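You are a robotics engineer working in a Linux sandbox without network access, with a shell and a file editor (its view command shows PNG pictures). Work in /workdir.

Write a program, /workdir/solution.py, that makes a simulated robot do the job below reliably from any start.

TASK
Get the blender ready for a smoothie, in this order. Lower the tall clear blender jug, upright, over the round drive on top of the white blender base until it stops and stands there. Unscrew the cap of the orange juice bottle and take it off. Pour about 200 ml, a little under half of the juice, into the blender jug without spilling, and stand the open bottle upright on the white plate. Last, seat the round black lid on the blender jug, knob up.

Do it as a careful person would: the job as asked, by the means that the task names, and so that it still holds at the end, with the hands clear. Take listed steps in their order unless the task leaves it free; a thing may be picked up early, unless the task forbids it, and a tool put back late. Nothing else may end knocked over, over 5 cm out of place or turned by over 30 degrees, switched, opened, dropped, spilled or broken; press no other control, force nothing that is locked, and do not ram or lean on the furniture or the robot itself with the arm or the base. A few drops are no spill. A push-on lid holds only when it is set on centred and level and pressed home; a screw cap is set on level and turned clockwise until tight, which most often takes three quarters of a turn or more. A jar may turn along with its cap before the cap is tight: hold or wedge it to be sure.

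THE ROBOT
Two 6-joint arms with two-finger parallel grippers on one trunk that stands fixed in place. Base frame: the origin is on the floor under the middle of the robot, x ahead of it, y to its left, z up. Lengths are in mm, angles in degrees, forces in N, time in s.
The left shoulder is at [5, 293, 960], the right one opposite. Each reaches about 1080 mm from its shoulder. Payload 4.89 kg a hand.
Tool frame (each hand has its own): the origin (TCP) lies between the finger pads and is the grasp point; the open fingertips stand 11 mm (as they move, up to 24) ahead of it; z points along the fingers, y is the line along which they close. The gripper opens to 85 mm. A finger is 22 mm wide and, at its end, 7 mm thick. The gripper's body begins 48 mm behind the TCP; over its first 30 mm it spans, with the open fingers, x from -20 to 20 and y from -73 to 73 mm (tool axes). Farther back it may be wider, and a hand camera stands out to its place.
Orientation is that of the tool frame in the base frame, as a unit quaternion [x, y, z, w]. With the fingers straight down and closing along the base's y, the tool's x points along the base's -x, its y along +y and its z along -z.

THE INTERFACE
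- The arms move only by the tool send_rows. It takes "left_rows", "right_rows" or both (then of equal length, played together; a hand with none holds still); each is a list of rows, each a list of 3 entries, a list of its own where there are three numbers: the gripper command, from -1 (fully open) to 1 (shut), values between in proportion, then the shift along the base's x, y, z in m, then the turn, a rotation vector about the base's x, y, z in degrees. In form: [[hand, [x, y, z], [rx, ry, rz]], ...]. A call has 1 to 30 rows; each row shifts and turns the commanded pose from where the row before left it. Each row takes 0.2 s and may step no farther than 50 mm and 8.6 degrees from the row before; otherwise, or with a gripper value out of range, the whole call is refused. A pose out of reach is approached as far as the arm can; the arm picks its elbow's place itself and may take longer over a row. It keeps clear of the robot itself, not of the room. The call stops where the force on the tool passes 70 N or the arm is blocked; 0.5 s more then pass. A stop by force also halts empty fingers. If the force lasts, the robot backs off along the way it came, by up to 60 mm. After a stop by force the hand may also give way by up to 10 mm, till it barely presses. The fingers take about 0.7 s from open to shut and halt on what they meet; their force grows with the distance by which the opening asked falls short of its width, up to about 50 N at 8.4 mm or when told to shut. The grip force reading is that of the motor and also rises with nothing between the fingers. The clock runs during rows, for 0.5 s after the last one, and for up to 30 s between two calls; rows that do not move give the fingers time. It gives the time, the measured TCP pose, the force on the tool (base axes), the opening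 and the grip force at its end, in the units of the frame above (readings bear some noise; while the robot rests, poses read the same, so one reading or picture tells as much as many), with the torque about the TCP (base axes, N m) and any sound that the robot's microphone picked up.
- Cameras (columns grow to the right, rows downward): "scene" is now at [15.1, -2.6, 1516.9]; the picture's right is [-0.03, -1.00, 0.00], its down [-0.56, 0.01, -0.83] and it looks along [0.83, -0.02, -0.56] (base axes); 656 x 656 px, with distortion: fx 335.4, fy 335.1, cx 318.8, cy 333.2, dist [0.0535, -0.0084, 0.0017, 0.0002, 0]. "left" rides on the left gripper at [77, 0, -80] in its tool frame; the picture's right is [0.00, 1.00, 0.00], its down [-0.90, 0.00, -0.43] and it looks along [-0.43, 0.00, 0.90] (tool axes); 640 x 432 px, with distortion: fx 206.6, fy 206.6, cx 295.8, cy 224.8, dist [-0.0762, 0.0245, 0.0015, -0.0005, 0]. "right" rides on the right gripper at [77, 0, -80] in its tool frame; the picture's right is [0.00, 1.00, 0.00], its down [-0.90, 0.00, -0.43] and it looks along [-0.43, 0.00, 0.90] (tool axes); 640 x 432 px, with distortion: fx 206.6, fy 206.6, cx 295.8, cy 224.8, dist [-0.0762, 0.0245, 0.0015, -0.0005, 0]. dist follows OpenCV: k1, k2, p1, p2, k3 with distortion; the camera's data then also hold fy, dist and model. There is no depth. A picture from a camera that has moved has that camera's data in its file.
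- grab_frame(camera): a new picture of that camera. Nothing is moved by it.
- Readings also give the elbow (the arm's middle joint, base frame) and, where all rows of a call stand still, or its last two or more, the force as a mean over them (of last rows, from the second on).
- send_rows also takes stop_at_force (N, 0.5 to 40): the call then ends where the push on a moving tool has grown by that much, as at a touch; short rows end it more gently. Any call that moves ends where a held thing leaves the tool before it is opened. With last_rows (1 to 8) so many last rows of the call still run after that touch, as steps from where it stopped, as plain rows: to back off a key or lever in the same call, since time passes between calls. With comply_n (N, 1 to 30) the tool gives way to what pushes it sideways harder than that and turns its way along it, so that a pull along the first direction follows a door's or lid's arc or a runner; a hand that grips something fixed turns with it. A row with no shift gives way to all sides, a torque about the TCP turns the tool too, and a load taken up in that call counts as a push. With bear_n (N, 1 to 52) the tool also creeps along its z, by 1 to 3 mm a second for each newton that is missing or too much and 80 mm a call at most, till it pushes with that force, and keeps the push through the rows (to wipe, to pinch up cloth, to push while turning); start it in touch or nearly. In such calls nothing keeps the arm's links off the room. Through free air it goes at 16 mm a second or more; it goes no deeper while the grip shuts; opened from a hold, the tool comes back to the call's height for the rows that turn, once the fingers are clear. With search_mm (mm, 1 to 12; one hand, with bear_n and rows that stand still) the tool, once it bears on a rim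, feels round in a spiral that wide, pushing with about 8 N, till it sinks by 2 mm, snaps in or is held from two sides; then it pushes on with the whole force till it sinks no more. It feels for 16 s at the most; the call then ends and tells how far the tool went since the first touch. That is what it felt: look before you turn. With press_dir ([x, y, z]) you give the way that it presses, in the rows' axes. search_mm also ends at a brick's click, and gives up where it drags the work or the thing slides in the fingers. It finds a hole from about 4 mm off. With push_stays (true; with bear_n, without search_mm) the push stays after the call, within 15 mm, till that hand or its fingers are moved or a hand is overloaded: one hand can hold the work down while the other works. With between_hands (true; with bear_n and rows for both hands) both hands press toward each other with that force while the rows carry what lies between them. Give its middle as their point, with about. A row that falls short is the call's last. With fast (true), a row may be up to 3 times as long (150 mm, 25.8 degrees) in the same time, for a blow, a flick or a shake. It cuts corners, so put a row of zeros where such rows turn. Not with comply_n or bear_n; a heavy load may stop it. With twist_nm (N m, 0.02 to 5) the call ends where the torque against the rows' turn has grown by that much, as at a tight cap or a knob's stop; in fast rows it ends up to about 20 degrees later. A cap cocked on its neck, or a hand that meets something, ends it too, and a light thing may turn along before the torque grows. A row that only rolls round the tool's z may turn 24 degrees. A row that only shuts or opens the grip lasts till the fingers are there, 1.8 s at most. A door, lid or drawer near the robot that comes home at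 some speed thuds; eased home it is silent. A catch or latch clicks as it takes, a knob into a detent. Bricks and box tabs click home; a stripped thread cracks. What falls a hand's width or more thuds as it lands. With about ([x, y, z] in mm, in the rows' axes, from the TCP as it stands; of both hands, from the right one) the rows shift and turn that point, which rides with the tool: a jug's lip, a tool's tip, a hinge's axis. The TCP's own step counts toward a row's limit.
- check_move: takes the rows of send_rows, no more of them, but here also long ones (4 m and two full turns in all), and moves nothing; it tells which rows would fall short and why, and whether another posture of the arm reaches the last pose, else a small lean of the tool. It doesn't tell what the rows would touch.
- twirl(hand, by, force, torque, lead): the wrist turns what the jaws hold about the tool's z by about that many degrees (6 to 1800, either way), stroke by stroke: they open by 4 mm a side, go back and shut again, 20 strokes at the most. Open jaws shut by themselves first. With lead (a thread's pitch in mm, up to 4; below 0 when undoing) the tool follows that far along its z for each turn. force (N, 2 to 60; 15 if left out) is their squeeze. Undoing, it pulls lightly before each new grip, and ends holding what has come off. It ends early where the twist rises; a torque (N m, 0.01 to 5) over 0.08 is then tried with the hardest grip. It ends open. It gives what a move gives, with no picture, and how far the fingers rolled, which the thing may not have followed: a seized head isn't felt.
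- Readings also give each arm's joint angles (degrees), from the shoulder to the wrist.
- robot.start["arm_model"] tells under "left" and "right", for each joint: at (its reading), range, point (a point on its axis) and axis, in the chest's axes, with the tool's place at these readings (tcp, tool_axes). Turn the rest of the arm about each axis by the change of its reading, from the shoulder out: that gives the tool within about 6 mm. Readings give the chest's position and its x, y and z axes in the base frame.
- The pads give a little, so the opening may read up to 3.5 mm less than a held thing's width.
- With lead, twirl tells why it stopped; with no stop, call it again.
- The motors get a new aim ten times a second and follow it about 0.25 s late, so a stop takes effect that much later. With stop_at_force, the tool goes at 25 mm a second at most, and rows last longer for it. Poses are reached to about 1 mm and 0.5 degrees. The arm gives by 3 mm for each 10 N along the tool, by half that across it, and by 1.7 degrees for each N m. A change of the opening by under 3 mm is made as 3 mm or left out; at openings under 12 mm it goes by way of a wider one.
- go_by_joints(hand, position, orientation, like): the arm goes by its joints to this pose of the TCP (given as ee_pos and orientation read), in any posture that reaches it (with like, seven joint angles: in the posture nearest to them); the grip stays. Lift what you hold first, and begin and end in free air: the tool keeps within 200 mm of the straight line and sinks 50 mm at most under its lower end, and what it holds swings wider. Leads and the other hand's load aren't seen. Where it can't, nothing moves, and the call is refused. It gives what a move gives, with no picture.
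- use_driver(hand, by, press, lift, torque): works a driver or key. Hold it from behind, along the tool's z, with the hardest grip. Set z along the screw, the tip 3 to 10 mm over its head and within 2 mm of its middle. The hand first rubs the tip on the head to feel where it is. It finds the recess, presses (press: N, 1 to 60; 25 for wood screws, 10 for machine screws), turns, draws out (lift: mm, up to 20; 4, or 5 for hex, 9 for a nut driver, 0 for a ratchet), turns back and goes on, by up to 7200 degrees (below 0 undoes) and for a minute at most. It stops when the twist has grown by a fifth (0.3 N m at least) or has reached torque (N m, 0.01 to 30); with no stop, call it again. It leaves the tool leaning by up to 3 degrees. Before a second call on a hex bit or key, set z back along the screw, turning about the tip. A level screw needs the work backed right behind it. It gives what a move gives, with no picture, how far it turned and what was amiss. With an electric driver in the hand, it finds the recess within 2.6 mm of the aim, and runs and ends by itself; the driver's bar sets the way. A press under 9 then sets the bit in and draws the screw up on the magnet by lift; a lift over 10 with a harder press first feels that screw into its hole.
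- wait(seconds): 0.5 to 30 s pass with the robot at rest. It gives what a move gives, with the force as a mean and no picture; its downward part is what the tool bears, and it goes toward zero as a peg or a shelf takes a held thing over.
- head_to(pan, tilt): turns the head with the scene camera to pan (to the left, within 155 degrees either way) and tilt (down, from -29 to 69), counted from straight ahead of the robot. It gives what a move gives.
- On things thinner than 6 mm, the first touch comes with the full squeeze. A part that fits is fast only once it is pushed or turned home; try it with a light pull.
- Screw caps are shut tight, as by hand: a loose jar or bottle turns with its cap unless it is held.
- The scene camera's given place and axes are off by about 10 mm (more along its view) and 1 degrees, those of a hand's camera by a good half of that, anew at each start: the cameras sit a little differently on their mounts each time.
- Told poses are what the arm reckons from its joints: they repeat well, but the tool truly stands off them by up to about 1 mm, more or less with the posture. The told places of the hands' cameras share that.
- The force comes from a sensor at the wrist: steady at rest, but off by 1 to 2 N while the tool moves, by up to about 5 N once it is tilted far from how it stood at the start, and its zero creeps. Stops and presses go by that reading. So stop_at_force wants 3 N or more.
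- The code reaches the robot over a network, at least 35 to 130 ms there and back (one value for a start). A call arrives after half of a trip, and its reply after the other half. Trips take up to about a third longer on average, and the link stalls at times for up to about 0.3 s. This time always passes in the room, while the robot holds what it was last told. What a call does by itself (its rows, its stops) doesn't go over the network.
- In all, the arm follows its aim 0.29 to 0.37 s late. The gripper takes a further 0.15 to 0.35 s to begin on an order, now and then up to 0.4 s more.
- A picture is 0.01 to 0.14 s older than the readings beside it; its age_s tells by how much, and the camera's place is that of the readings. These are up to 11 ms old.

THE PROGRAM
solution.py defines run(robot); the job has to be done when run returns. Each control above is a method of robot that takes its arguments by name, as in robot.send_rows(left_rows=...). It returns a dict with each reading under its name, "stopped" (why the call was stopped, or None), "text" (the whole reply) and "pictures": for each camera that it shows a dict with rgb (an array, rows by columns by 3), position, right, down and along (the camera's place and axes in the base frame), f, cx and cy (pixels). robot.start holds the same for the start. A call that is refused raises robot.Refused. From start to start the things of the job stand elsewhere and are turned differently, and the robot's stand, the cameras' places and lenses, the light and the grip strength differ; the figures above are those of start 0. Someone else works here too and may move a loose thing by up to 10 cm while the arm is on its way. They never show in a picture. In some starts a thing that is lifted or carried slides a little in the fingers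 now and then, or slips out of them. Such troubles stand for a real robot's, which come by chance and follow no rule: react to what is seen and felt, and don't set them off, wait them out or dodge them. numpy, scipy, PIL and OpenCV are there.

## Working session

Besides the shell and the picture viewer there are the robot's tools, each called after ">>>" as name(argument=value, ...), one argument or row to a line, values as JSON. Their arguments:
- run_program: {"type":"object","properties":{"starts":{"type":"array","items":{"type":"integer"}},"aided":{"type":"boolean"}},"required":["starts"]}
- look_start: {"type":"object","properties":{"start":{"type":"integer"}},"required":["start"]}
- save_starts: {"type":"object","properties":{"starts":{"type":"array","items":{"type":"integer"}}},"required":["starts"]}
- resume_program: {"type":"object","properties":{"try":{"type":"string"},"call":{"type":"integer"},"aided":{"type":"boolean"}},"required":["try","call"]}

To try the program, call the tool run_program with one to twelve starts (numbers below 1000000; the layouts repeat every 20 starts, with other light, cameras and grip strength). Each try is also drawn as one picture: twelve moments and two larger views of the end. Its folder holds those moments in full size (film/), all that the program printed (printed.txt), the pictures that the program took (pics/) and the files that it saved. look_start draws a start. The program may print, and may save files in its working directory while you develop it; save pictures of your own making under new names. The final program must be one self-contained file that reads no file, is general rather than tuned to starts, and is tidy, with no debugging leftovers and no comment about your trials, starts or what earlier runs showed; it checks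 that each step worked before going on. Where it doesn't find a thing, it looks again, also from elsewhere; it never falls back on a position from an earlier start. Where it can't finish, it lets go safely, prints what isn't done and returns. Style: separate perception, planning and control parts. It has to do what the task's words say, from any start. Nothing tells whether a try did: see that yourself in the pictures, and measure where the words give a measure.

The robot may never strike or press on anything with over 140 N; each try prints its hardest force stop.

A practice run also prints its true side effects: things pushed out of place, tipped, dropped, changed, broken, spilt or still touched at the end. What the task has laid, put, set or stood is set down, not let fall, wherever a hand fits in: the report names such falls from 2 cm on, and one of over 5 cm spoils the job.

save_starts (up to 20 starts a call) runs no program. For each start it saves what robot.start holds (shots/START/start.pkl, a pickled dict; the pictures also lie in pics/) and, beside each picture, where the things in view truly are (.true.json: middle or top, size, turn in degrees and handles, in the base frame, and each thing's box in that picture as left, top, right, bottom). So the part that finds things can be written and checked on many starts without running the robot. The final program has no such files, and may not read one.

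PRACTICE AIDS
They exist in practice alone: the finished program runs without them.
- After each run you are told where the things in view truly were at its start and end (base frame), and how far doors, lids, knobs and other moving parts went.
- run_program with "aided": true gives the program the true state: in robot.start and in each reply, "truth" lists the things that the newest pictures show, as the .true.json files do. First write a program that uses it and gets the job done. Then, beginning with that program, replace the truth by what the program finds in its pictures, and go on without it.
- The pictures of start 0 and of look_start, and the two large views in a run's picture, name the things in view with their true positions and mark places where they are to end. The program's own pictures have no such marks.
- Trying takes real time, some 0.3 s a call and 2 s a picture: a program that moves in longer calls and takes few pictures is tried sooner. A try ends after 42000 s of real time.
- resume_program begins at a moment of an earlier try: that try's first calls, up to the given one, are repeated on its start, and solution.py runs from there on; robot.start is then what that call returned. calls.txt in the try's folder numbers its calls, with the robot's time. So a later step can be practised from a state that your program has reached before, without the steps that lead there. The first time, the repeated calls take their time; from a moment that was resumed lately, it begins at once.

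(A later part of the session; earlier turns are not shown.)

View /workdir/view/scenes0.png

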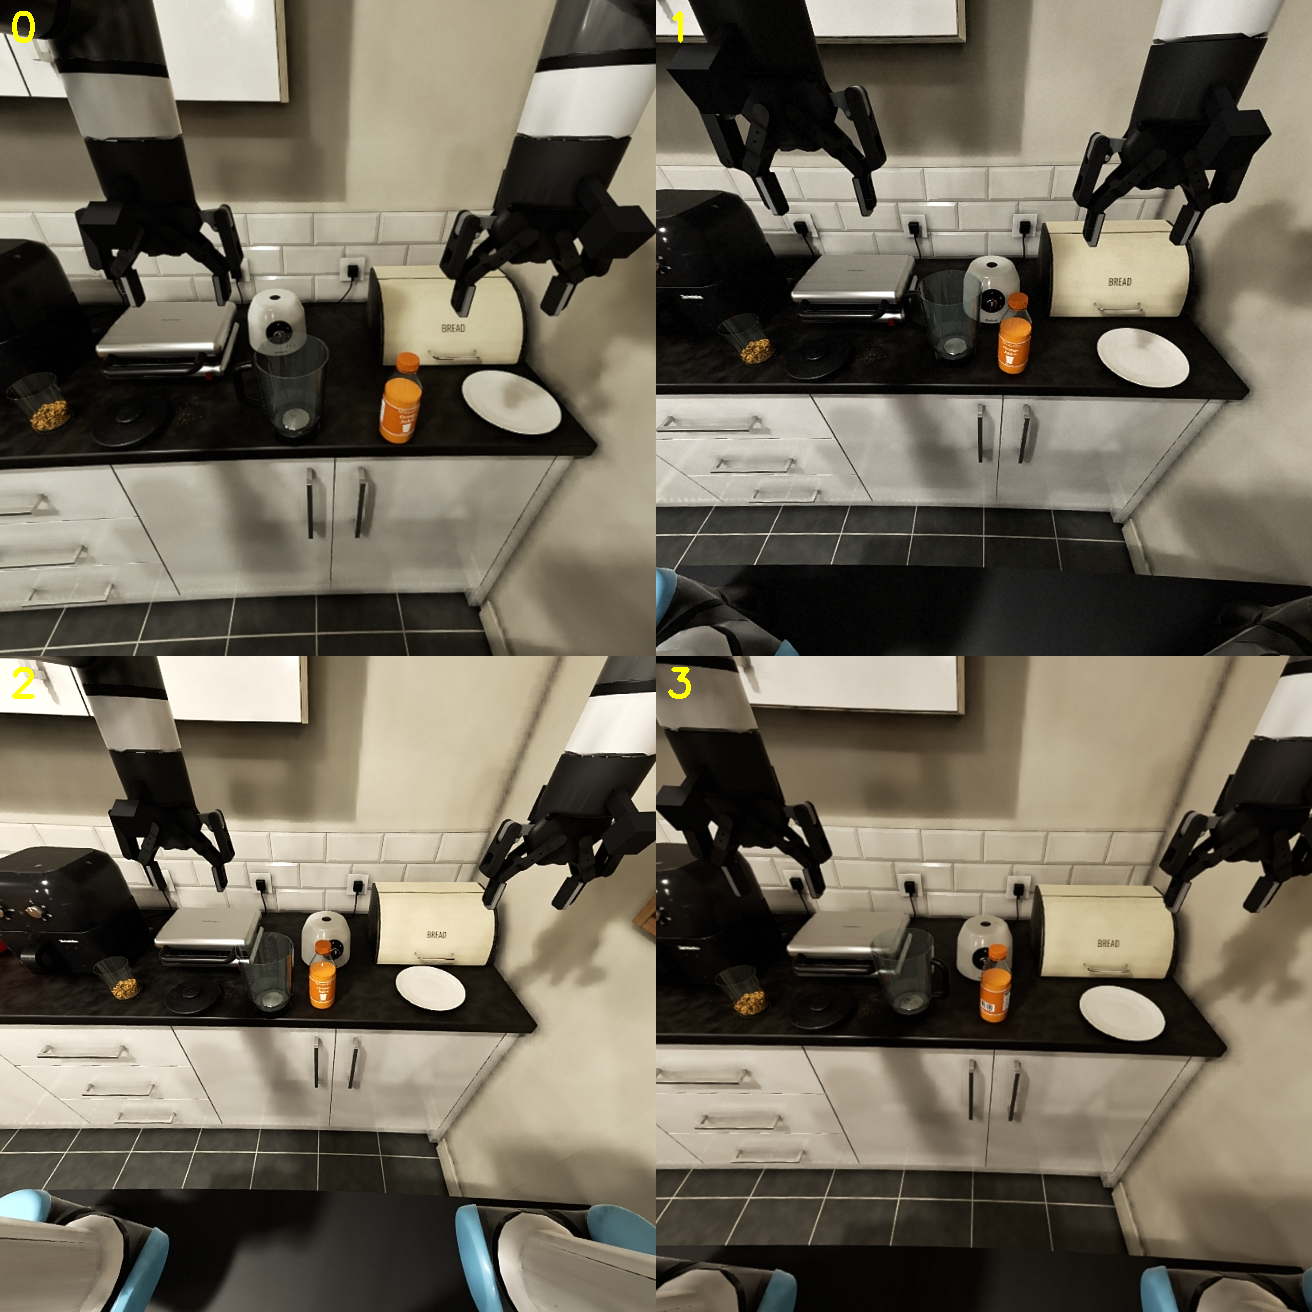

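View /workdir/view/scenes1.png

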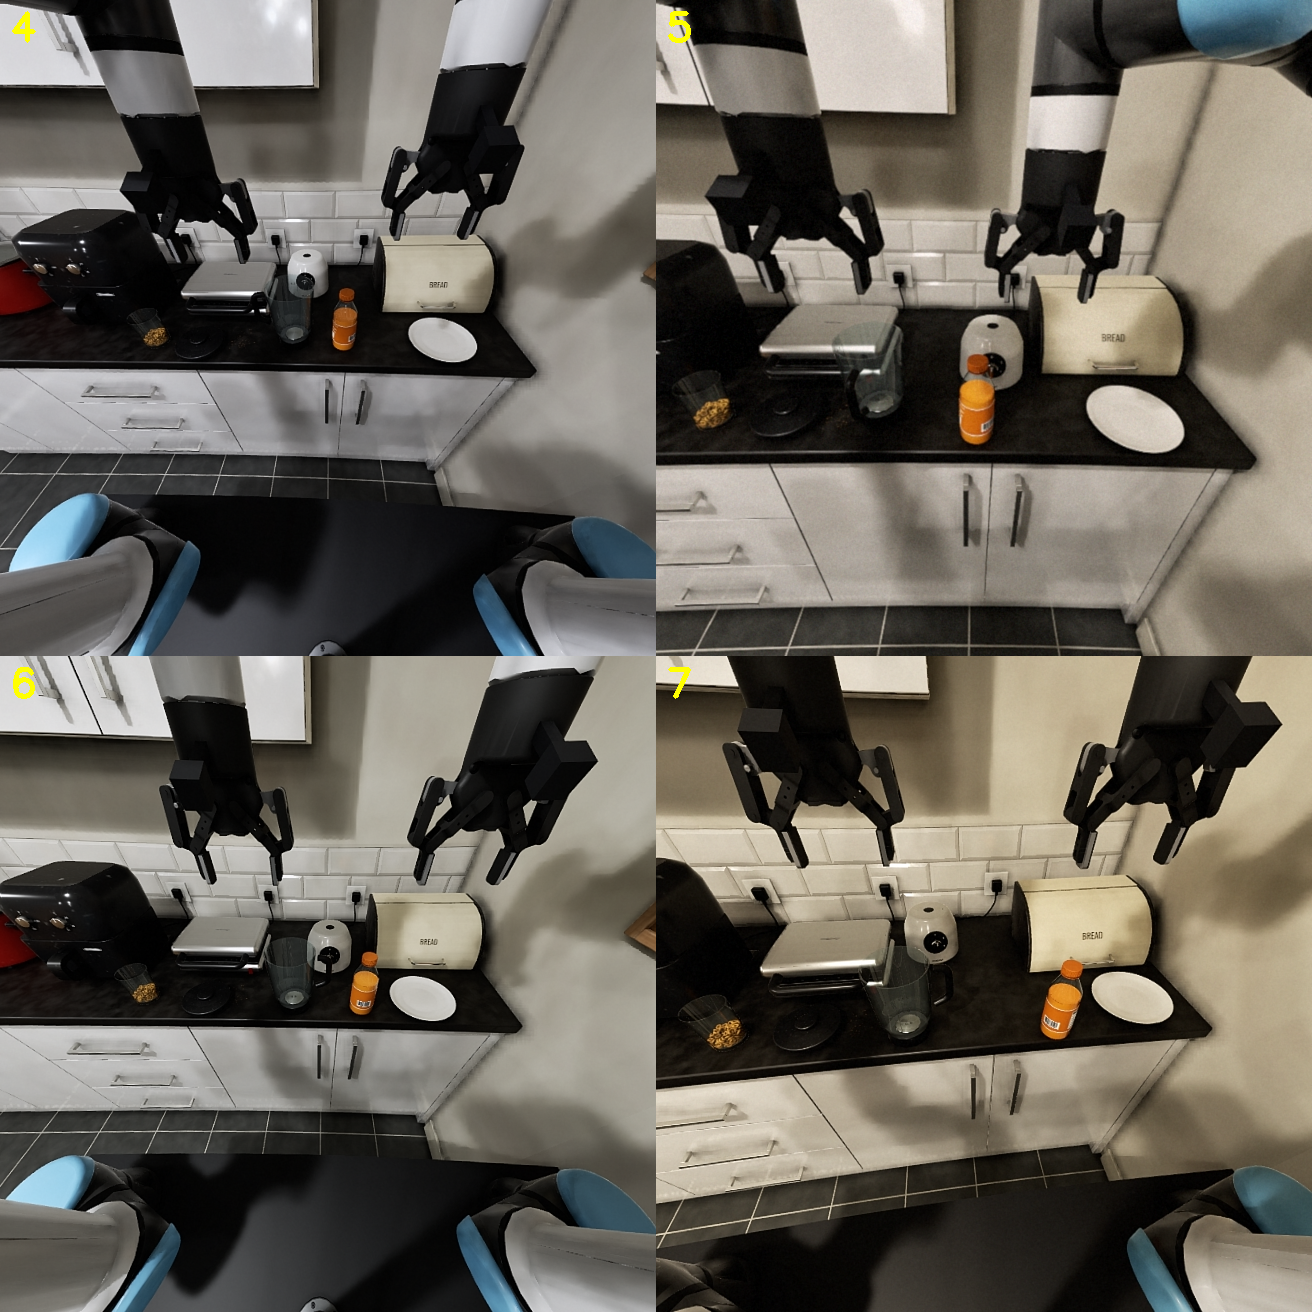

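View /workdir/view/scenes2.png

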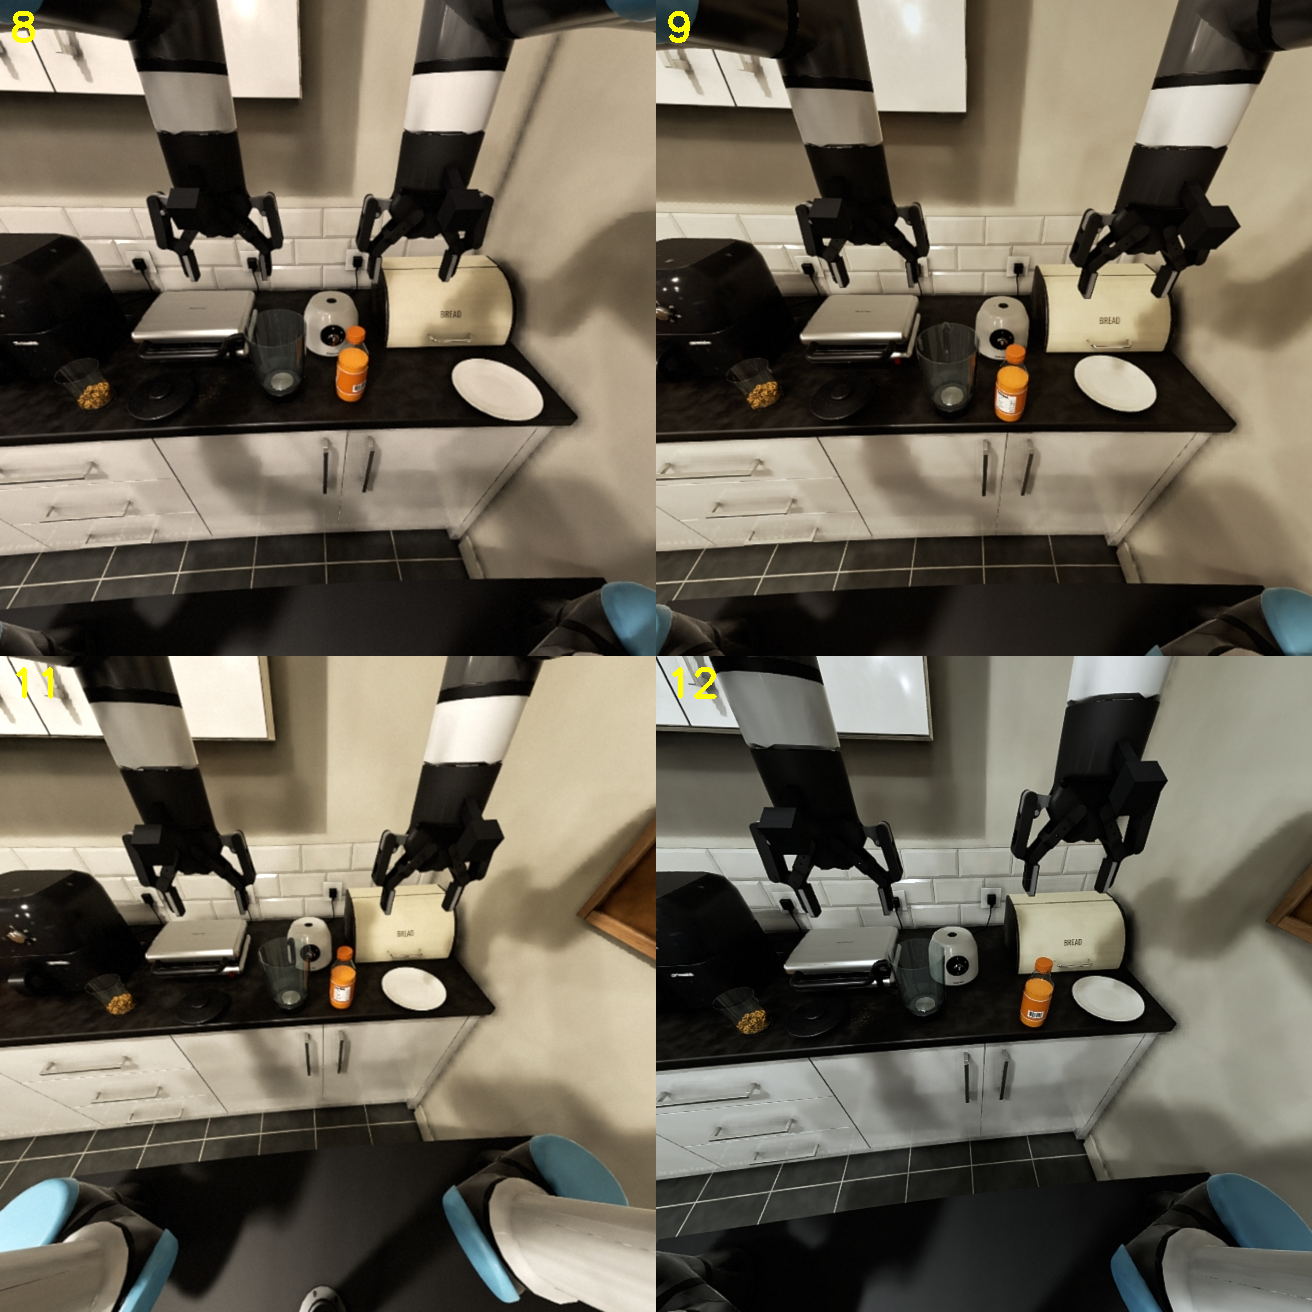

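View /workdir/view/scenes3.png

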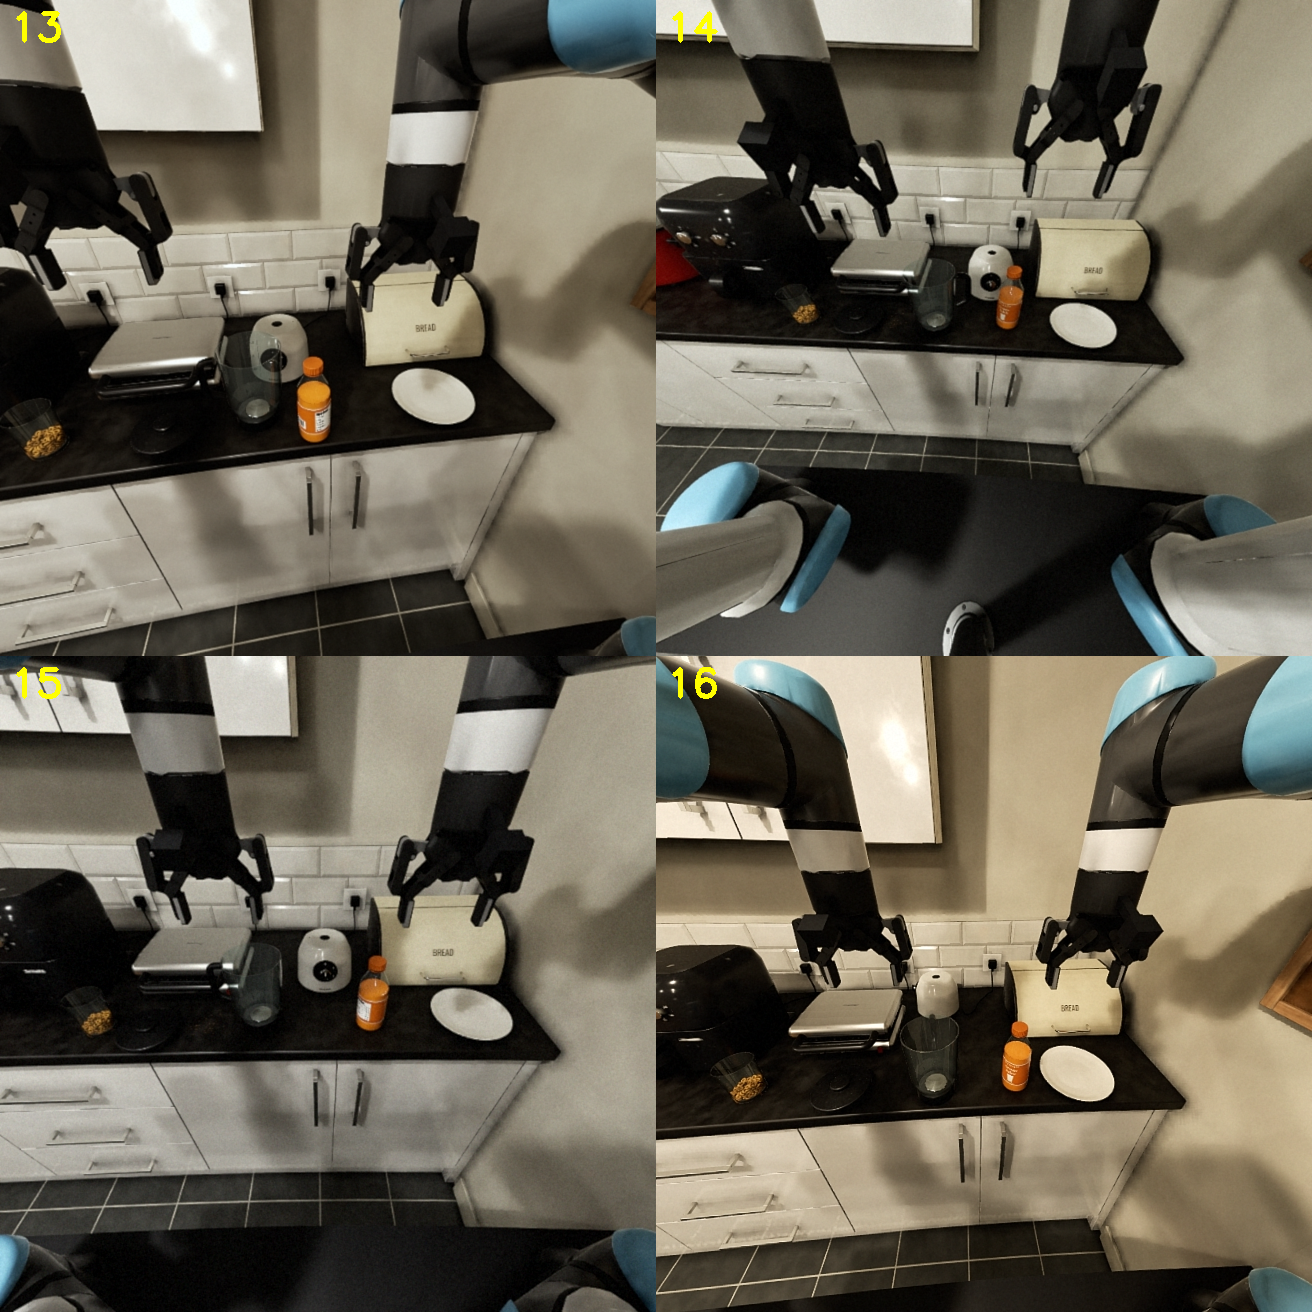

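View /workdir/view/scenes4.png

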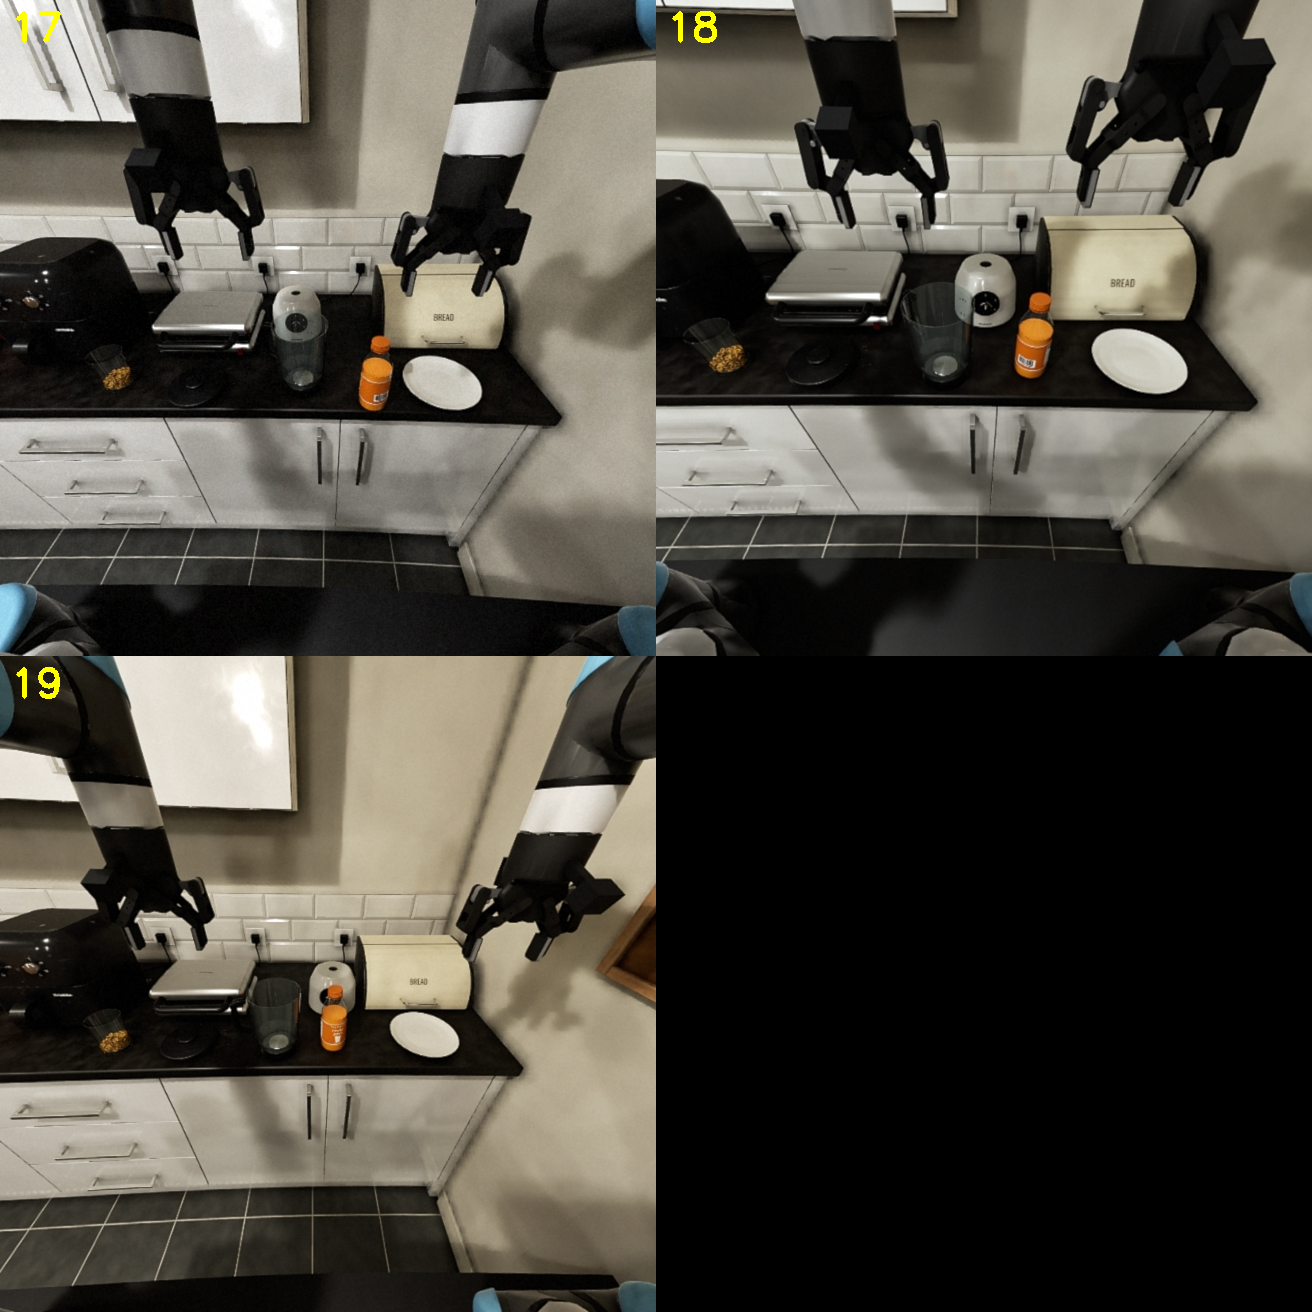

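```bash
cd /workdir; cat > dev/cam.py <<'E'
import numpy as np, cv2, json, pickle
class Cam:
    def __init__(s,p):
        s.pos=np.array(p['position'],float); s.R=np.array([p['right'],p['down'],p['along']],float)
        u,_,vt=np.linalg.svd(s.R); s.R=u@vt
        s.K=np.array([[p['f'],0,p['cx']],[0,p.get('fy',p['f']),p['cy']],[0,0,1.]]); s.d=np.array(p.get('dist',[0]*5),float); s.rgb=p.get('rgb')
    def proj(s,P):
        P=np.atleast_2d(np.array(P,float)); c=(P-s.pos)@s.R.T
        x=c[:,0]/c[:,2]; y=c[:,1]/c[:,2]; r=x*x+y*y; k1,k2,p1,p2,k3=s.d
        k=1+k1*r+k2*r*r+k3*r**3
        xd=x*k+2*p1*x*y+p2*(r+2*x*x); yd=y*k+p1*(r+2*y*y)+2*p2*x*y
        return np.c_[xd*s.K[0,0]+s.K[0,2],yd*s.K[1,1]+s.K[1,2]]
    def ray(s,uv):
        uv=np.atleast_2d(np.array(uv,float))
        n=cv2.undistortPointsIter(uv.reshape(-1,1,2),s.K,s.d,None,None,(3,50,1e-9)).reshape(-1,2)
        d=np.c_[n,np.ones(len(n))]@s.R; return d/np.linalg.norm(d,axis=1)[:,None]
    def on(s,uv,axis=2,val=930):
        d=s.ray(uv); t=(val-s.pos[axis])/d[:,axis]; return s.pos+d*t[:,None]
def load(path):
    p=json.load(open(path.replace('.png','.json'))); p['rgb']=cv2.imread(path)[:,:,::-1].copy(); return Cam(p)
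def tri(cams,uvs):
    A=np.zeros((3,3)); b=np.zeros(3)
    for c,uv in zip(cams,uvs):
        d=c.ray(uv)[0]; M=np.eye(3)-np.outer(d,d); A+=M; b+=M@c.pos
    return np.linalg.solve(A,b)
E
cd dev; python3 - <<'E'
from cam import *
np.set_printoptions(precision=0,suppress=True)
L=lambda s:load(f'../shots/{s}/pics/000_scene.png')
c=L(6)
print('front corner',c.on([(521,1027-656),(200,1021-656),(0,1019-656)]))
print('back',c.on([(305,935-656),(170,935-656)]))
c=L(11); print(c.on([(495,1011-656),(200,1030-656)]), c.on([(343,928-656),(140,930-656)]))
c=L(14); print(c.on([(1185-656,359),(0,338)]), c.on([(1020-656,245),(960-656,245)]))
# cupboard corner
cs=[L(1),L(6),L(11),L(14),L(15),L(3),L(18),L(8)]
uv=[(966-656,42),(311,743-656),(274,740-656),(979-656,51),(298,736-656),(965-656,713-656),(958-656,16),(301,99)]
for c,o in zip(cs,[(0,0)]*5+[(50,0),(-50,0),(-50,-50)]): c.pos[:2]-=o
print(tri(cs,uv))
for c,u in zip(cs,uv): print(c.on(u,0,700), c.on(u,0,750))
E
```

```text
front corner [[ 479. -581.  930.]
 [ 479.  373.  930.]
 [ 483.  952.  930.]]
back [[1001.   86.  930.]
 [ 981.  700.  930.]]
[[ 450. -572.  930.]
 [ 440.  301.  930.]] [[ 966. -186.  930.]
 [1002.  700.  930.]]
[[ 474. -573.  930.]
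 [ 483.  984.  930.]] [[1156. -163.  930.]
 [1143.  131.  930.]]
[ 570.   26. 1510.]
[[ 700.   37. 1522.]] [[ 750.   40. 1523.]]
[[ 700.   31. 1527.]] [[ 750.   34. 1529.]]
[[ 700.   31. 1502.]] [[ 750.   34. 1502.]]
[[ 700.   30. 1518.]] [[ 750.   31. 1519.]]
[[ 700.   24. 1504.]] [[ 750.   26. 1504.]]
[[ 700.   27. 1509.]] [[ 750.   29. 1510.]]
[[ 700.   26. 1505.]] [[ 750.   28. 1505.]]
[[ 700.   42. 1509.]] [[ 750.   41. 1509.]]
```

```bash
cd /workdir; cat > dev/kin.py <<'E'
import numpy as np, pickle
from scipy.spatial.transform import Rotation as Rot
np.set_printoptions(precision=1,suppress=True,linewidth=170)
def rot(axis,deg):
    a=np.array(axis,float); a/=np.linalg.norm(a); t=np.radians(deg)
    K=np.array([[0,-a[2],a[1]],[a[2],0,-a[0]],[-a[1],a[0],0]]); return np.eye(3)+np.sin(t)*K+(1-np.cos(t))*K@K
def tool(yaw,pitch,roll=0):
    "fingers point toward heading yaw, pitch degrees below level; roll 0: camera below/behind"
    return rot([0,0,1],yaw)@rot([0,1,0],pitch-90)@np.diag([-1.,1,-1])@rot([0,0,1],roll)
class Arm:
    def __init__(s,m,chest):
        k=[0,1,3,4,5,6]
        s.at=np.array(m['at'])[k]; s.rng=np.array(m['range'])[k]; s.pt=np.array(m['point'])[k]+chest; s.ax=np.array(m['axis'])[k]
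        s.tcp=np.array(m['tcp'])+chest; s.R=np.array(m['tool_axes']).T
    def fk(s,q):
        R=np.eye(3); t=np.zeros(3); P=[];A=[]
        for i in range(6):
            P.append(R@s.pt[i]+t); A.append(R@s.ax[i])
            r=rot(s.ax[i],q[i]-s.at[i]); t=R@(s.pt[i]-r@s.pt[i])+t; R=R@r
        return R@s.tcp+t,R@s.R,np.array(P),np.array(A)
    def ik(s,p,R,q):
        q=np.array(q,float)
        for _ in range(80):
            p0,R0,P,A=s.fk(q)
            e=np.r_[p-p0,200*Rot.from_matrix(R@R0.T).as_rotvec()]
            if np.linalg.norm(e)<.3: return q
            J=np.vstack([np.cross(A,p0-P).T,200*A.T])
            d=np.degrees(np.linalg.solve(J.T@J+25*np.eye(6),J.T@e)); q+=d*min(1,15/np.abs(d).max())
        return None
if __name__=='__main__':
    d=pickle.load(open('/workdir/shots/1/start.pkl','rb'))
    for h in ['left','right']:
        a=Arm(d['arm_model'][h],np.array(d['chest position']))
        print(h,a.at,a.fk(a.at)[0])
        print(a.fk(np.zeros(6)))
        for p,y,pi in [((539,-70,1020),0,0),((539,-70,1020),30,0),((539,-70,1020),0,30),((539,-70,1020),30,30),((539,-70,1020),30,45),((560,-380,1030),0,30),((560,-380,1030),30,30),((560,-380,1030),0,0),((770,-150,1330),0,30),((770,-150,1330),0,0),((770,-20,1310),0,45),((850,100,1310),0,30)]:
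            q=a.ik(np.array(p,float),tool(y,pi),a.at)
            print(p,y,pi,q, a.fk(q)[2][2:5].round(0).tolist() if q is not None else '')
E
python3 dev/kin.py
```

```text
left [20.1 -7.  58.8 51.8 90.  20.2] [ 348.1  171.7 1382.6]
(array([ 159.9,   44.1, 1777.1]), array([[-1.,  0., -0.],
       [ 0.,  0., -1.],
       [-0., -1., -0.]]), array([[  60. ,  420.2,  960.1],
       [  60. ,  282.3,  960.1],
       [  60. ,  413.2, 1385.1],
       [  60. ,  413.2, 1777.2],
       [  60. ,  286.2, 1777.2],
       [ 159.9,  186.1, 1777.2]]), array([[ 0.,  0., -1.],
       [ 0.,  1.,  0.],
       [ 0.,  1.,  0.],
       [-0., -1.,  0.],
       [ 1., -0.,  0.],
       [ 0.,  1.,  0.]]))
(539, -70, 1020) 0 0 [ 50.   47.4  99.4 236.7 140.    0. ] [[256.0, 176.0, 1248.0], [394.0, 12.0, 920.0], [297.0, -70.0, 920.0]]
(539, -70, 1020) 30 0 [ 54.6  58.5  73.4 221.9 174.6   0. ] [[264.0, 120.0, 1182.0], [433.0, -117.0, 920.0], [329.0, -191.0, 920.0]]
(539, -70, 1020) 0 30 [ 47.3  27.5 106.5 183.5 129.6  28.5] [[188.0, 271.0, 1337.0], [379.0, 64.0, 1065.0], [285.0, -22.0, 1065.0]]
(539, -70, 1020) 30 30 [ 51.8  31.3  90.4 135.5 149.   74. ] [[191.0, 242.0, 1323.0], [397.0, -20.0, 1117.0], [297.0, -99.0, 1117.0]]
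(539, -70, 1020) 30 45 [ 48.5  27.6  87.3 126.2 133.9  73.9] [[185.0, 268.0, 1337.0], [421.0, 2.0, 1172.0], [326.0, -82.0, 1172.0]]
(560, -380, 1030) 0 30 [ 61.   62.7  37.3 140.  139.2  42. ] [[237.0, 86.0, 1155.0], [424.0, -251.0, 1087.0], [313.0, -313.0, 1087.0]]
(560, -380, 1030) 30 30 None 
(560, -380, 1030) 0 0 None 
(770, -150, 1330) 0 30 [ 38.6  48.1  23.1 124.7 122.7  21.7] [[303.0, 218.0, 1244.0], [593.0, -14.0, 1371.0], [514.0, -113.0, 1371.0]]
(770, -150, 1330) 0 0 [ 40.2  51.6  37.4 179.1 130.2   0. ] [[310.0, 200.0, 1224.0], [610.0, -53.0, 1230.0], [528.0, -150.0, 1230.0]]
(770, -20, 1310) 0 45 [ 28.1  32.4  43.5 117.2 109.5  20.7] [[257.0, 307.0, 1319.0], [593.0, 127.0, 1415.0], [533.0, 15.0, 1415.0]]
(850, 100, 1310) 0 30 [ 17.2  28.9  59.1 146.9 104.9   8.8] [[254.0, 353.0, 1332.0], [629.0, 237.0, 1345.0], [591.0, 115.0, 1345.0]]
right [20.7 -9.6 67.4 57.8 90.  20.6] [ 350.3 -166.9 1345.7]
(array([ 159.9,  -43.7, 1777.1]), array([[-1., -0., -0.],
       [-0.,  0.,  1.],
       [-0.,  1., -0.]]), array([[  60. , -419.8,  960.1],
       [  60. , -281.8,  960.1],
       [  60. , -412.8, 1385.1],
       [  59.9, -412.8, 1777.1],
       [  59.9, -285.8, 1777.1],
       [ 160. , -185.8, 1777.1]]), array([[ 0.,  0.,  1.],
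       [-0.,  1.,  0.],
       [-0.,  1., -0.],
       [ 0., -1.,  0.],
       [-1., -0.,  0.],
       [-0.,  1., -0.]]))
(539, -70, 1020) 0 0 [ 37.4  39.2 121.1 250.4 127.4   0. ] [[269.0, -251.0, 1289.0], [374.0, -171.0, 920.0], [297.0, -70.0, 920.0]]
(539, -70, 1020) 30 0 [ 18.1  35.9 132.7 258.6  78.1   0. ] [[295.0, -336.0, 1304.0], [369.0, -312.0, 920.0], [329.0, -191.0, 920.0]]
(539, -70, 1020) 0 30 [ 34.7  16.5 125.3 196.8 119.6  19.1] [[155.0, -345.0, 1367.0], [354.0, -207.0, 1059.0], [282.0, -103.0, 1059.0]]
(539, -70, 1020) 30 30 [ 19.1  11.7 133.4 204.6  80.6  -5.5] [[139.0, -385.0, 1376.0], [351.0, -311.0, 1055.0], [310.0, -191.0, 1055.0]]
(539, -70, 1020) 30 45 [ 20.2   5.3 126.7 176.6  83.1  -7. ] [[94.0, -400.0, 1383.0], [368.0, -299.0, 1121.0], [324.0, -180.0, 1121.0]]
(560, -380, 1030) 0 30 [-19.4  -2.6 147.1 203.   73.3 -10. ] [[44.0, -407.0, 1385.0], [259.0, -482.0, 1066.0], [301.0, -363.0, 1066.0]]
(560, -380, 1030) 30 30 [-35.9  -6.9 144.3 172.7  37.8 -48.2] [[23.0, -384.0, 1382.0], [238.0, -540.0, 1093.0], [312.0, -437.0, 1093.0]]
(560, -380, 1030) 0 0 [-22.1  31.6 148.2 269.8  67.9   0. ] [[269.0, -497.0, 1322.0], [270.0, -498.0, 930.0], [318.0, -380.0, 930.0]]
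(770, -150, 1330) 0 30 [ 14.7  14.9  75.9 150.  102.7   7.5] [[164.0, -385.0, 1371.0], [543.0, -286.0, 1365.0], [511.0, -163.0, 1365.0]]
(770, -150, 1330) 0 0 [ 15.6  21.   87.9 198.9 105.6   0. ] [[205.0, -372.0, 1357.0], [562.0, -272.0, 1230.0], [528.0, -150.0, 1230.0]]
(770, -20, 1310) 0 45 [ 25.1  28.   50.5 120.6 107.4  18.3] [[238.0, -329.0, 1335.0], [585.0, -166.0, 1414.0], [532.0, -51.0, 1414.0]]
(850, 100, 1310) 0 30 [ 31.9  54.2  14.9 124.9 117.3  17.3] [[349.0, -231.0, 1209.0], [660.0, -38.0, 1348.0], [593.0, 70.0, 1348.0]]
```

```bash
cd /workdir; cat > solution.py <<'E'
import numpy as np, time
from scipy.spatial.transform import Rotation as Rot
def rot(axis,deg):
    a=np.array(axis,float); a/=np.linalg.norm(a)
    return Rot.from_rotvec(a*np.radians(deg)).as_matrix()
def tool(yaw,pitch,roll=0):
    return rot([0,0,1],yaw)@rot([0,1,0],pitch-90)@np.diag([-1.,1,-1])@rot([0,0,1],roll)
def run(robot):
    st={'r':robot.start}
    print([m for m in dir(robot) if not m.startswith('_')])
    def move(h,p,R,g=-1):
        r=st['r']; p0=np.array(r[h+'_ee_pos']); R0=Rot.from_quat(r[h+'_orientation']).as_matrix()
        dp=np.array(p,float)-p0; dr=np.degrees(Rot.from_matrix(R@R0.T).as_rotvec())
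        n=int(max(np.linalg.norm(dp)/30,np.linalg.norm(dr)/6))+1
        t=time.time()
        r=robot.send_rows(**{h+'_rows':[[g,list(dp/n/1000),list(dr/n)]]*n})
        st['r']=r
        print(h,p,r[h+'_ee_pos'],r[h+'_joint angles'],r[h+'_force'],r['stopped'],list(r['pictures']),round(time.time()-t,2),r['time'])
        return r
    def look(c):
        t=time.time(); r=robot.grab_frame(camera=c); print('frame',c,list(r['pictures']),round(time.time()-t,2),r.get('time'))
        return r
    r=move('left',(560,74,1250),tool(0,90)); print(r['text']); print(r.keys()); r=look('left'); print(r['text']); print(r.keys())
    move('left',(575,74,1170),tool(0,80)); look('left')
    move('left',(690,0,1230),tool(-10,55)); look('left')
    move('left',(740,-20,1150),tool(-20,60)); look('left')
    move('left',(600,100,1280),tool(0,60)); look('left')
    move('left',(541,410,1150),tool(0,90)); look('left')
    move('left',(541,410,1020),tool(0,90)); look('left')
    move('left',(430,410,1030),tool(0,40)); look('left')
    move('left',(480,330,1060),tool(-60,30)); look('left')
    move('left',(420,100,1080),tool(-10,20)); look('left')
    move('left',(400,400,1300),tool(0,30)); look('left')
    move('right',(540,-70,1200),tool(0,90)); look('right')
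    move('right',(420,-130,1200),tool(20,30)); look('right')
    move('right',(430,-110,1070),tool(20,20)); look('right')
    move('right',(430,-130,1250),tool(20,20)); look('right')
    move('right',(620,-80,1330),tool(20,0)); look('right')
    move('right',(450,-330,1250),tool(-10,40)); look('right')
    for pan,tilt in [(0,20),(-50,30),(40,30),(-100,30),(0,60)]:
        r=robot.head_to(pan=pan,tilt=tilt); print(list(r['pictures'])); look('scene')
E
```

```text
(no output)
```

>>> run_program(
  starts=[1],
  aided=true,
)

```text
start 1: the program ran to its end; ended at 53 s after 44 calls; force stops 0; side effects: airer is still touched; picture: runs/002_start1/film.png
truly, at the start (base frame, mm): blender jug middle [578.0, 99.0, 1033.0], turned 84.0 degrees; blender middle [770.0, -20.0, 1005.0], turned -90.0 degrees; orange juice bottle middle [539.0, -70.0, 1029.0], turned -109.0 degrees; side plate middle [557.0, -381.0, 940.0], turned 80.0 degrees; blender lid middle [541.0, 410.0, 949.0], turned -113.0 degrees; lid middle [539.0, -70.0, 1123.0], turned -109.0 degrees
truly, at the end (base frame, mm): blender jug middle [578.0, 99.0, 1033.0], turned 84.0 degrees; blender middle [770.0, -20.0, 1005.0], turned -90.0 degrees; orange juice bottle middle [539.0, -70.0, 1029.0], turned -109.0 degrees; side plate middle [557.0, -381.0, 940.0], turned 80.0 degrees; blender lid middle [541.0, 410.0, 949.0], turned -113.0 degrees; lid middle [539.0, -70.0, 1123.0], turned -109.0 degrees; sandwich press switch middle [669.0, 260.0, 958.0], turned to -7.0 degrees (shut -7.0, open 7.0); blender speed dial middle [677.0, -20.0, 1015.0], turned to 0.0 degrees (shut 0.0, open 120.0); bread bin lid middle [785.0, -370.0, 1046.0], turned to -0.0 degrees (shut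 0.0, open 78.0); sandwich press plate middle [783.0, 370.0, 1023.0], turned to -0.0 degrees (shut 0.0, open 100.0); cereal beaker middle [560.0, 570.0, 985.0], turned 90.0 degrees; blender drive middle [770.0, -20.0, 1076.0], turned to 0.0 degrees (shut 0.0, open 180.0)
truly, parts that move: blender speed dial turns from 0 (shut) to 120 (open) degrees: 0 at the start, 0 to 0 on the way, 0 at the end; blender drive turns from 0 (shut) to 180 (open) degrees: 0 at the start, 0 to 0 on the way, 0 at the end; sandwich press switch turns from -7 (shut) to 7 (open) degrees: -7 at the start, -7 to -7 on the way, -7 at the end; sandwich press plate turns from 0 (shut) to 100 (open) degrees: -0 at the start, -0 to -0 on the way, -0 at the end; bread bin lid turns from 0 (shut) to 78 (open) degrees: -0 at the start, -0 to -0 on the way, -0 at the end; air fryer timer dial turns from 0 (shut) to 270 (open) degrees: 0 at the start, 0 to 0 on the way, 0 at the end; air fryer basket slides from 0 (shut) to 195 (open) mm: 0 at the start, 0 to 0 on the way, 0 at the end
.4] None [] 3.08 5.8
frame left ['left'] 1.06 None
left (740, -20, 1150) [740.0, -21.0, 1151.1] [24.1, 28.3, 0.0, 65.2, 123.5, 92.0, 3.7] [1.5, -0.4, 0.9] None [] 2.36 7.4
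frame left ['left'] 0.74 None
left (600, 100, 1280) [599.8, 100.4, 1278.8] [22.7, 4.5, 0.0, 77.1, 109.7, 101.4, 19.9] [1.1, -0.6, -0.6] None [] 3.35 9.7
frame left ['left'] 0.72 None
left (541, 410, 1150) [540.6, 410.1, 1150.9] [-15.2, -4.0, 0.0, 92.7, 88.5, 89.6, -15.4] [-0.1, 0.0, 0.3] None [] 5.11 12.9
frame left ['left'] 1.0 None
left (541, 410, 1020) [541.5, 410.1, 1020.3] [-14.8, -1.1, 0.0, 109.3, 107.9, 90.2, -14.5] [0.8, 0.0, 0.8] None [] 2.48 14.6
frame left ['left'] 0.65 None
left (430, 410, 1030) [430.3, 409.4, 1030.1] [-43.0, -49.1, 0.0, 156.7, 148.7, 58.5, -31.1] [1.7, -0.5, 0.2] None [] 4.02 17.2
frame left ['left'] 0.67 None
left (480, 330, 1060) [479.1, 330.6, 1059.8] [-40.4, -22.2, 0.0, 133.4, 93.4, 31.7, -110.5] [1.7, 0.8, 1.5] None [] 4.73 20.2
frame left ['left'] 1.13 None
left (420, 100, 1080) [419.8, 100.1, 1079.7] [38.7, 1.4, 0.0, 142.2, 211.4, 116.8, 10.8] [2.2, -0.1, 0.3] None [] 4.05 22.7
frame left ['left'] 0.71 None
left (400, 400, 1300) [413.7, 215.4, 1163.2] [16.6, -31.6, 0.0, 144.5, 178.8, 99.3, 4.5] [2.0, -0.1, 0.9] stopped in row 7 (left hand): the arm was blocked; the commanded pose is now the measured one [] 9.41 24.7
frame left ['left'] 1.51 None
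right (540, -70, 1200) [538.8, -70.3, 1200.1] [23.1, 12.4, 0.0, 67.8, 80.1, 90.0, 23.0] [-0.1, 0.2, -0.2] None [] 22.87 28.2
frame right ['right'] 1.35 None
right (420, -130, 1200) [420.8, -129.6, 1199.5] [23.7, -26.5, 0.0, 132.1, 165.4, 93.1, 2.2] [-1.4, -1.6, 0.7] None [] 8.19 32.0
frame right ['right'] 0.93 None
right (430, -110, 1070) [429.5, -109.8, 1070.5] [27.6, -0.8, 0.0, 147.2, 216.4, 97.2, 2.3] [-1.6, -1.6, 0.9] None [] 3.21 33.8
frame right ['right'] 1.21 None
right (430, -130, 1250) [430.6, -130.3, 1249.3] [22.8, -26.0, 0.0, 131.1, 174.8, 92.5, 1.1] [-2.2, -2.0, 0.7] None [] 4.0 35.9
frame right ['right'] 0.74 None
right (620, -80, 1330) [619.6, -79.3, 1330.6] [19.3, 5.1, 0.0, 107.9, 203.2, 89.4, 0.1] [-2.7, -2.1, 1.1] None [] 6.09 39.2
frame right ['right'] 1.04 None
right (450, -330, 1250) [450.0, -330.6, 1250.3] [-3.4, -37.0, 0.0, 122.8, 135.8, 95.1, 4.0] [-1.0, -0.9, -0.6] None [] 5.76 43.0
frame right ['right'] 0.69 None
[]
frame scene ['scene'] 1.15 None
[]
frame scene ['scene'] 0.86 None
[]
frame scene ['scene'] 0.94 None
[]
frame scene ['scene'] 0.95 None
[]
frame scene ['scene'] 1.14 None
```

```bash
cd /workdir; ls -R runs/002_start1 | head -90; head -c 3500 runs/002_start1/printed.txt; cat runs/002_start1/calls.txt | head -8 | cut -c1-300
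```

```text
runs/002_start1:
calls.txt
film
film.png
pics
printed.txt
solution.py

runs/002_start1/film:
00_0s.png
01_6s.png
02_13s.png
03_28s.png
04_34s.png
05_39s.png
06_44s.png
07_44s.png
08_46s.png
09_51s.png
10_53s.png
11_53s.png

runs/002_start1/pics:
000_left.json
000_left.png
000_right.json
000_right.png
000_scene.json
000_scene.png
002_left.json
002_left.png
004_left.json
004_left.png
007_left.json
007_left.png
009_left.json
009_left.png
011_left.json
011_left.png
014_left.json
014_left.png
016_left.json
016_left.png
018_left.json
018_left.png
021_left.json
021_left.png
023_left.json
023_left.png
025_left.json
025_left.png
028_right.json
028_right.png
030_right.json
030_right.png
033_right.json
033_right.png
035_right.json
035_right.png
038_right.json
038_right.png
040_right.json
040_right.png
043_scene.json
043_scene.png
045_scene.json
045_scene.png
047_scene.json
047_scene.png
049_scene.json
049_scene.png
051_scene.json
051_scene.png
['Refused', 'start']
left (560, 74, 1250) [559.4, 73.1, 1250.1] [22.1, 16.6, 0.0, 54.8, 71.4, 90.0, 22.1] [-0.3, 0.2, 0.5] None [] 3.96 2.5
time: 2.5
left_ee_pos: [559.4, 73.1, 1250.1]
left_orientation: [-0.001, 1.0, 0.0, 0.0]
left_force: [-0.3, 0.2, 0.5]
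left_torque: [-0.04, -0.05, 0.0]
left_finger_gap: 85.3
left_grip_force: 0.0
left_joint angles: [22.1, 16.6, 0.0, 54.8, 71.4, 90.0, 22.1]
left_elbow: [170.0, 368.0, 1366.9]
right_ee_pos: [350.2, -166.8, 1345.7]
right_orientation: [-0.001, 1.0, 0.0, 0.0]
right_force: [0.1, -0.2, -0.1]
right_torque: [0.02, 0.02, -0.02]
right_finger_gap: 85.3
right_grip_force: 0.1
right_joint angles: [20.7, -9.6, 0.0, 67.4, 57.8, 90.0, 20.7]
right_elbow: [-9.0, -438.1, 1379.0]
left joints allow a turn about the tool's z of: [190.0, -150.0]
chest position: [-0.1, 0.2, 960.1]
chest axes: [[1.0, -0.0001, 0.0001], [0.0001, 1.0, 0.0], [-0.0001, 0.0, 1.0]]
head pan, tilt: [1.7, 41.3]
dict_keys(['stopped', 'text', 'time', 'left_ee_pos', 'left_orientation', 'left_force', 'left_torque', 'left_finger_gap', 'left_grip_force', 'left_joint angles', 'left_elbow', 'right_ee_pos', 'right_orientation', 'right_force', 'right_torque', 'right_finger_gap', 'right_grip_force', 'right_joint angles', 'right_elbow', "left joints allow a turn about the tool's z of", 'chest position', 'chest axes', 'head pan, tilt', 'truth', 'pictures'])
frame left ['left'] 0.84 None
taken
dict_keys(['stopped', 'text', 'taken', 'truth', 'pictures'])
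left (575, 74, 1170) [575.0, 74.2, 1170.2] [22.8, 10.9, 0.0, 76.8, 96.8, 93.6, 22.6] [1.1, -0.7, -0.2] None [] 2.05 3.9
frame left ['left'] 0.76 None
left (690, 0, 1230) [690.4, 0.7, 1229.8] [26.5, 19.7, 0.0, 68.7, 122.3, 99.6, 13.2] [1.3, -0.2, -0.4] None [] 3.08 5.8
frame left ['left'] 1.06 None
left (740, -20, 1150) [740.0, -21.0, 1151.1] [24.1, 28.3, 0.0, 65.2, 123.5, 92.0, 3.7] [1.5, -0.4, 0.9] None [] 2.36 7.4
frame left ['left'] 0.74 None
left (600, 100, 1280) [599.8, 100.4, 1278.8] [22.7, 4.5, 0.0, 77.1, 109.7, 101.4, 19.9] [1.1, -0.6, -0.6] None [] 3.35 9.7
frame left ['left'] 0.72 None
left (541, 410, 1150) [540.6, 410.1, 1150.9] [-15.2, -4.0, 0.0, 92.7, 88.5, 89.6, -15.4] [-0.1, 0.0, 0.3] None [] 5.11 12.9
frame left ['left'] 1.0 None
left (541, 410, 1020) [541.5, 410.1, 1020.3] [-14.8, -1.1, 0.0, 109.3, 107.9, 90.2, -14.5] [0.8, 0.0, 0.8] None [] 2.48 14.6
frame left ['left'] 0.65 None
left (430, 410, 1030) [430.3, 409.4, 1030.1] [-43.0, -49.1, 0.0, 156.7, 148.7, 58.5, -31.1] [1.7, -0.5, 0.2] None [] 4.02 17.2
frame left ['left'] 0.67 None
left (480, 330, 1060) [479.1, 330.6, 1059.8] [-40.4, -22.2, 0.0, 133.4, 93.4, 31.7, -110.5] [1.7, 0.8, 1.5] None [] 4.73 20.2
frame left ['left'] 1.13 None
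left (420, 100, 1080) [419.8, 100.1, 1079.7] [38.7, 1.4, 0.0, 142.2, 211.4, 116.8, 10.8] [2.2, -0.1, 0.3] None [] 4.05 22.7
frame left ['left'] 0.71 None
left (400, 400, 1300) [413.7, 215.4, 1163.2] [16.6, -31.6, 0.0, 144.5, 178.8, 99.3, 4.5] [2.0, -0.1, 0.9] stopped in row 7 (left hand): the arm was blocked; the commanded pose is now the measured one [] 9.41 24.7
frame left ['left'] 1.51 None
right (540, -70, 1200) [538.8, -70.3, 1200.1] [23.1, 12.4, 0.0, 67.8, 80.1, 90.0, 23.0] [-0.1, 0.2, -0.2] None [] 22.87 28.2
frame right ['right'] 1.35 None
right (420, -130, 1200) [420.8, -129.6, 1199.5] [23.7, -26.5, 0.0, 132.1, 165.4, 93.1, 2.2] [-1.4, -1.6, 0.7] None [] 8.19 32.0
frame right ['right'] 0.93 None
right (430, -110, 1070) [429.5, -109.8, 1070.5] [27.6, -0.8, 0.0, 147.2, 216.4, 97.2, 2.3] [-1.6, -1.1 2.5 s send_rows
2 2.5 s grab_frame
3 3.9 s send_rows
4 3.9 s grab_frame
5 5.8 s send_rows
6 5.9 s grab_frame
7 7.4 s send_rows
8 7.4 s grab_frame
```

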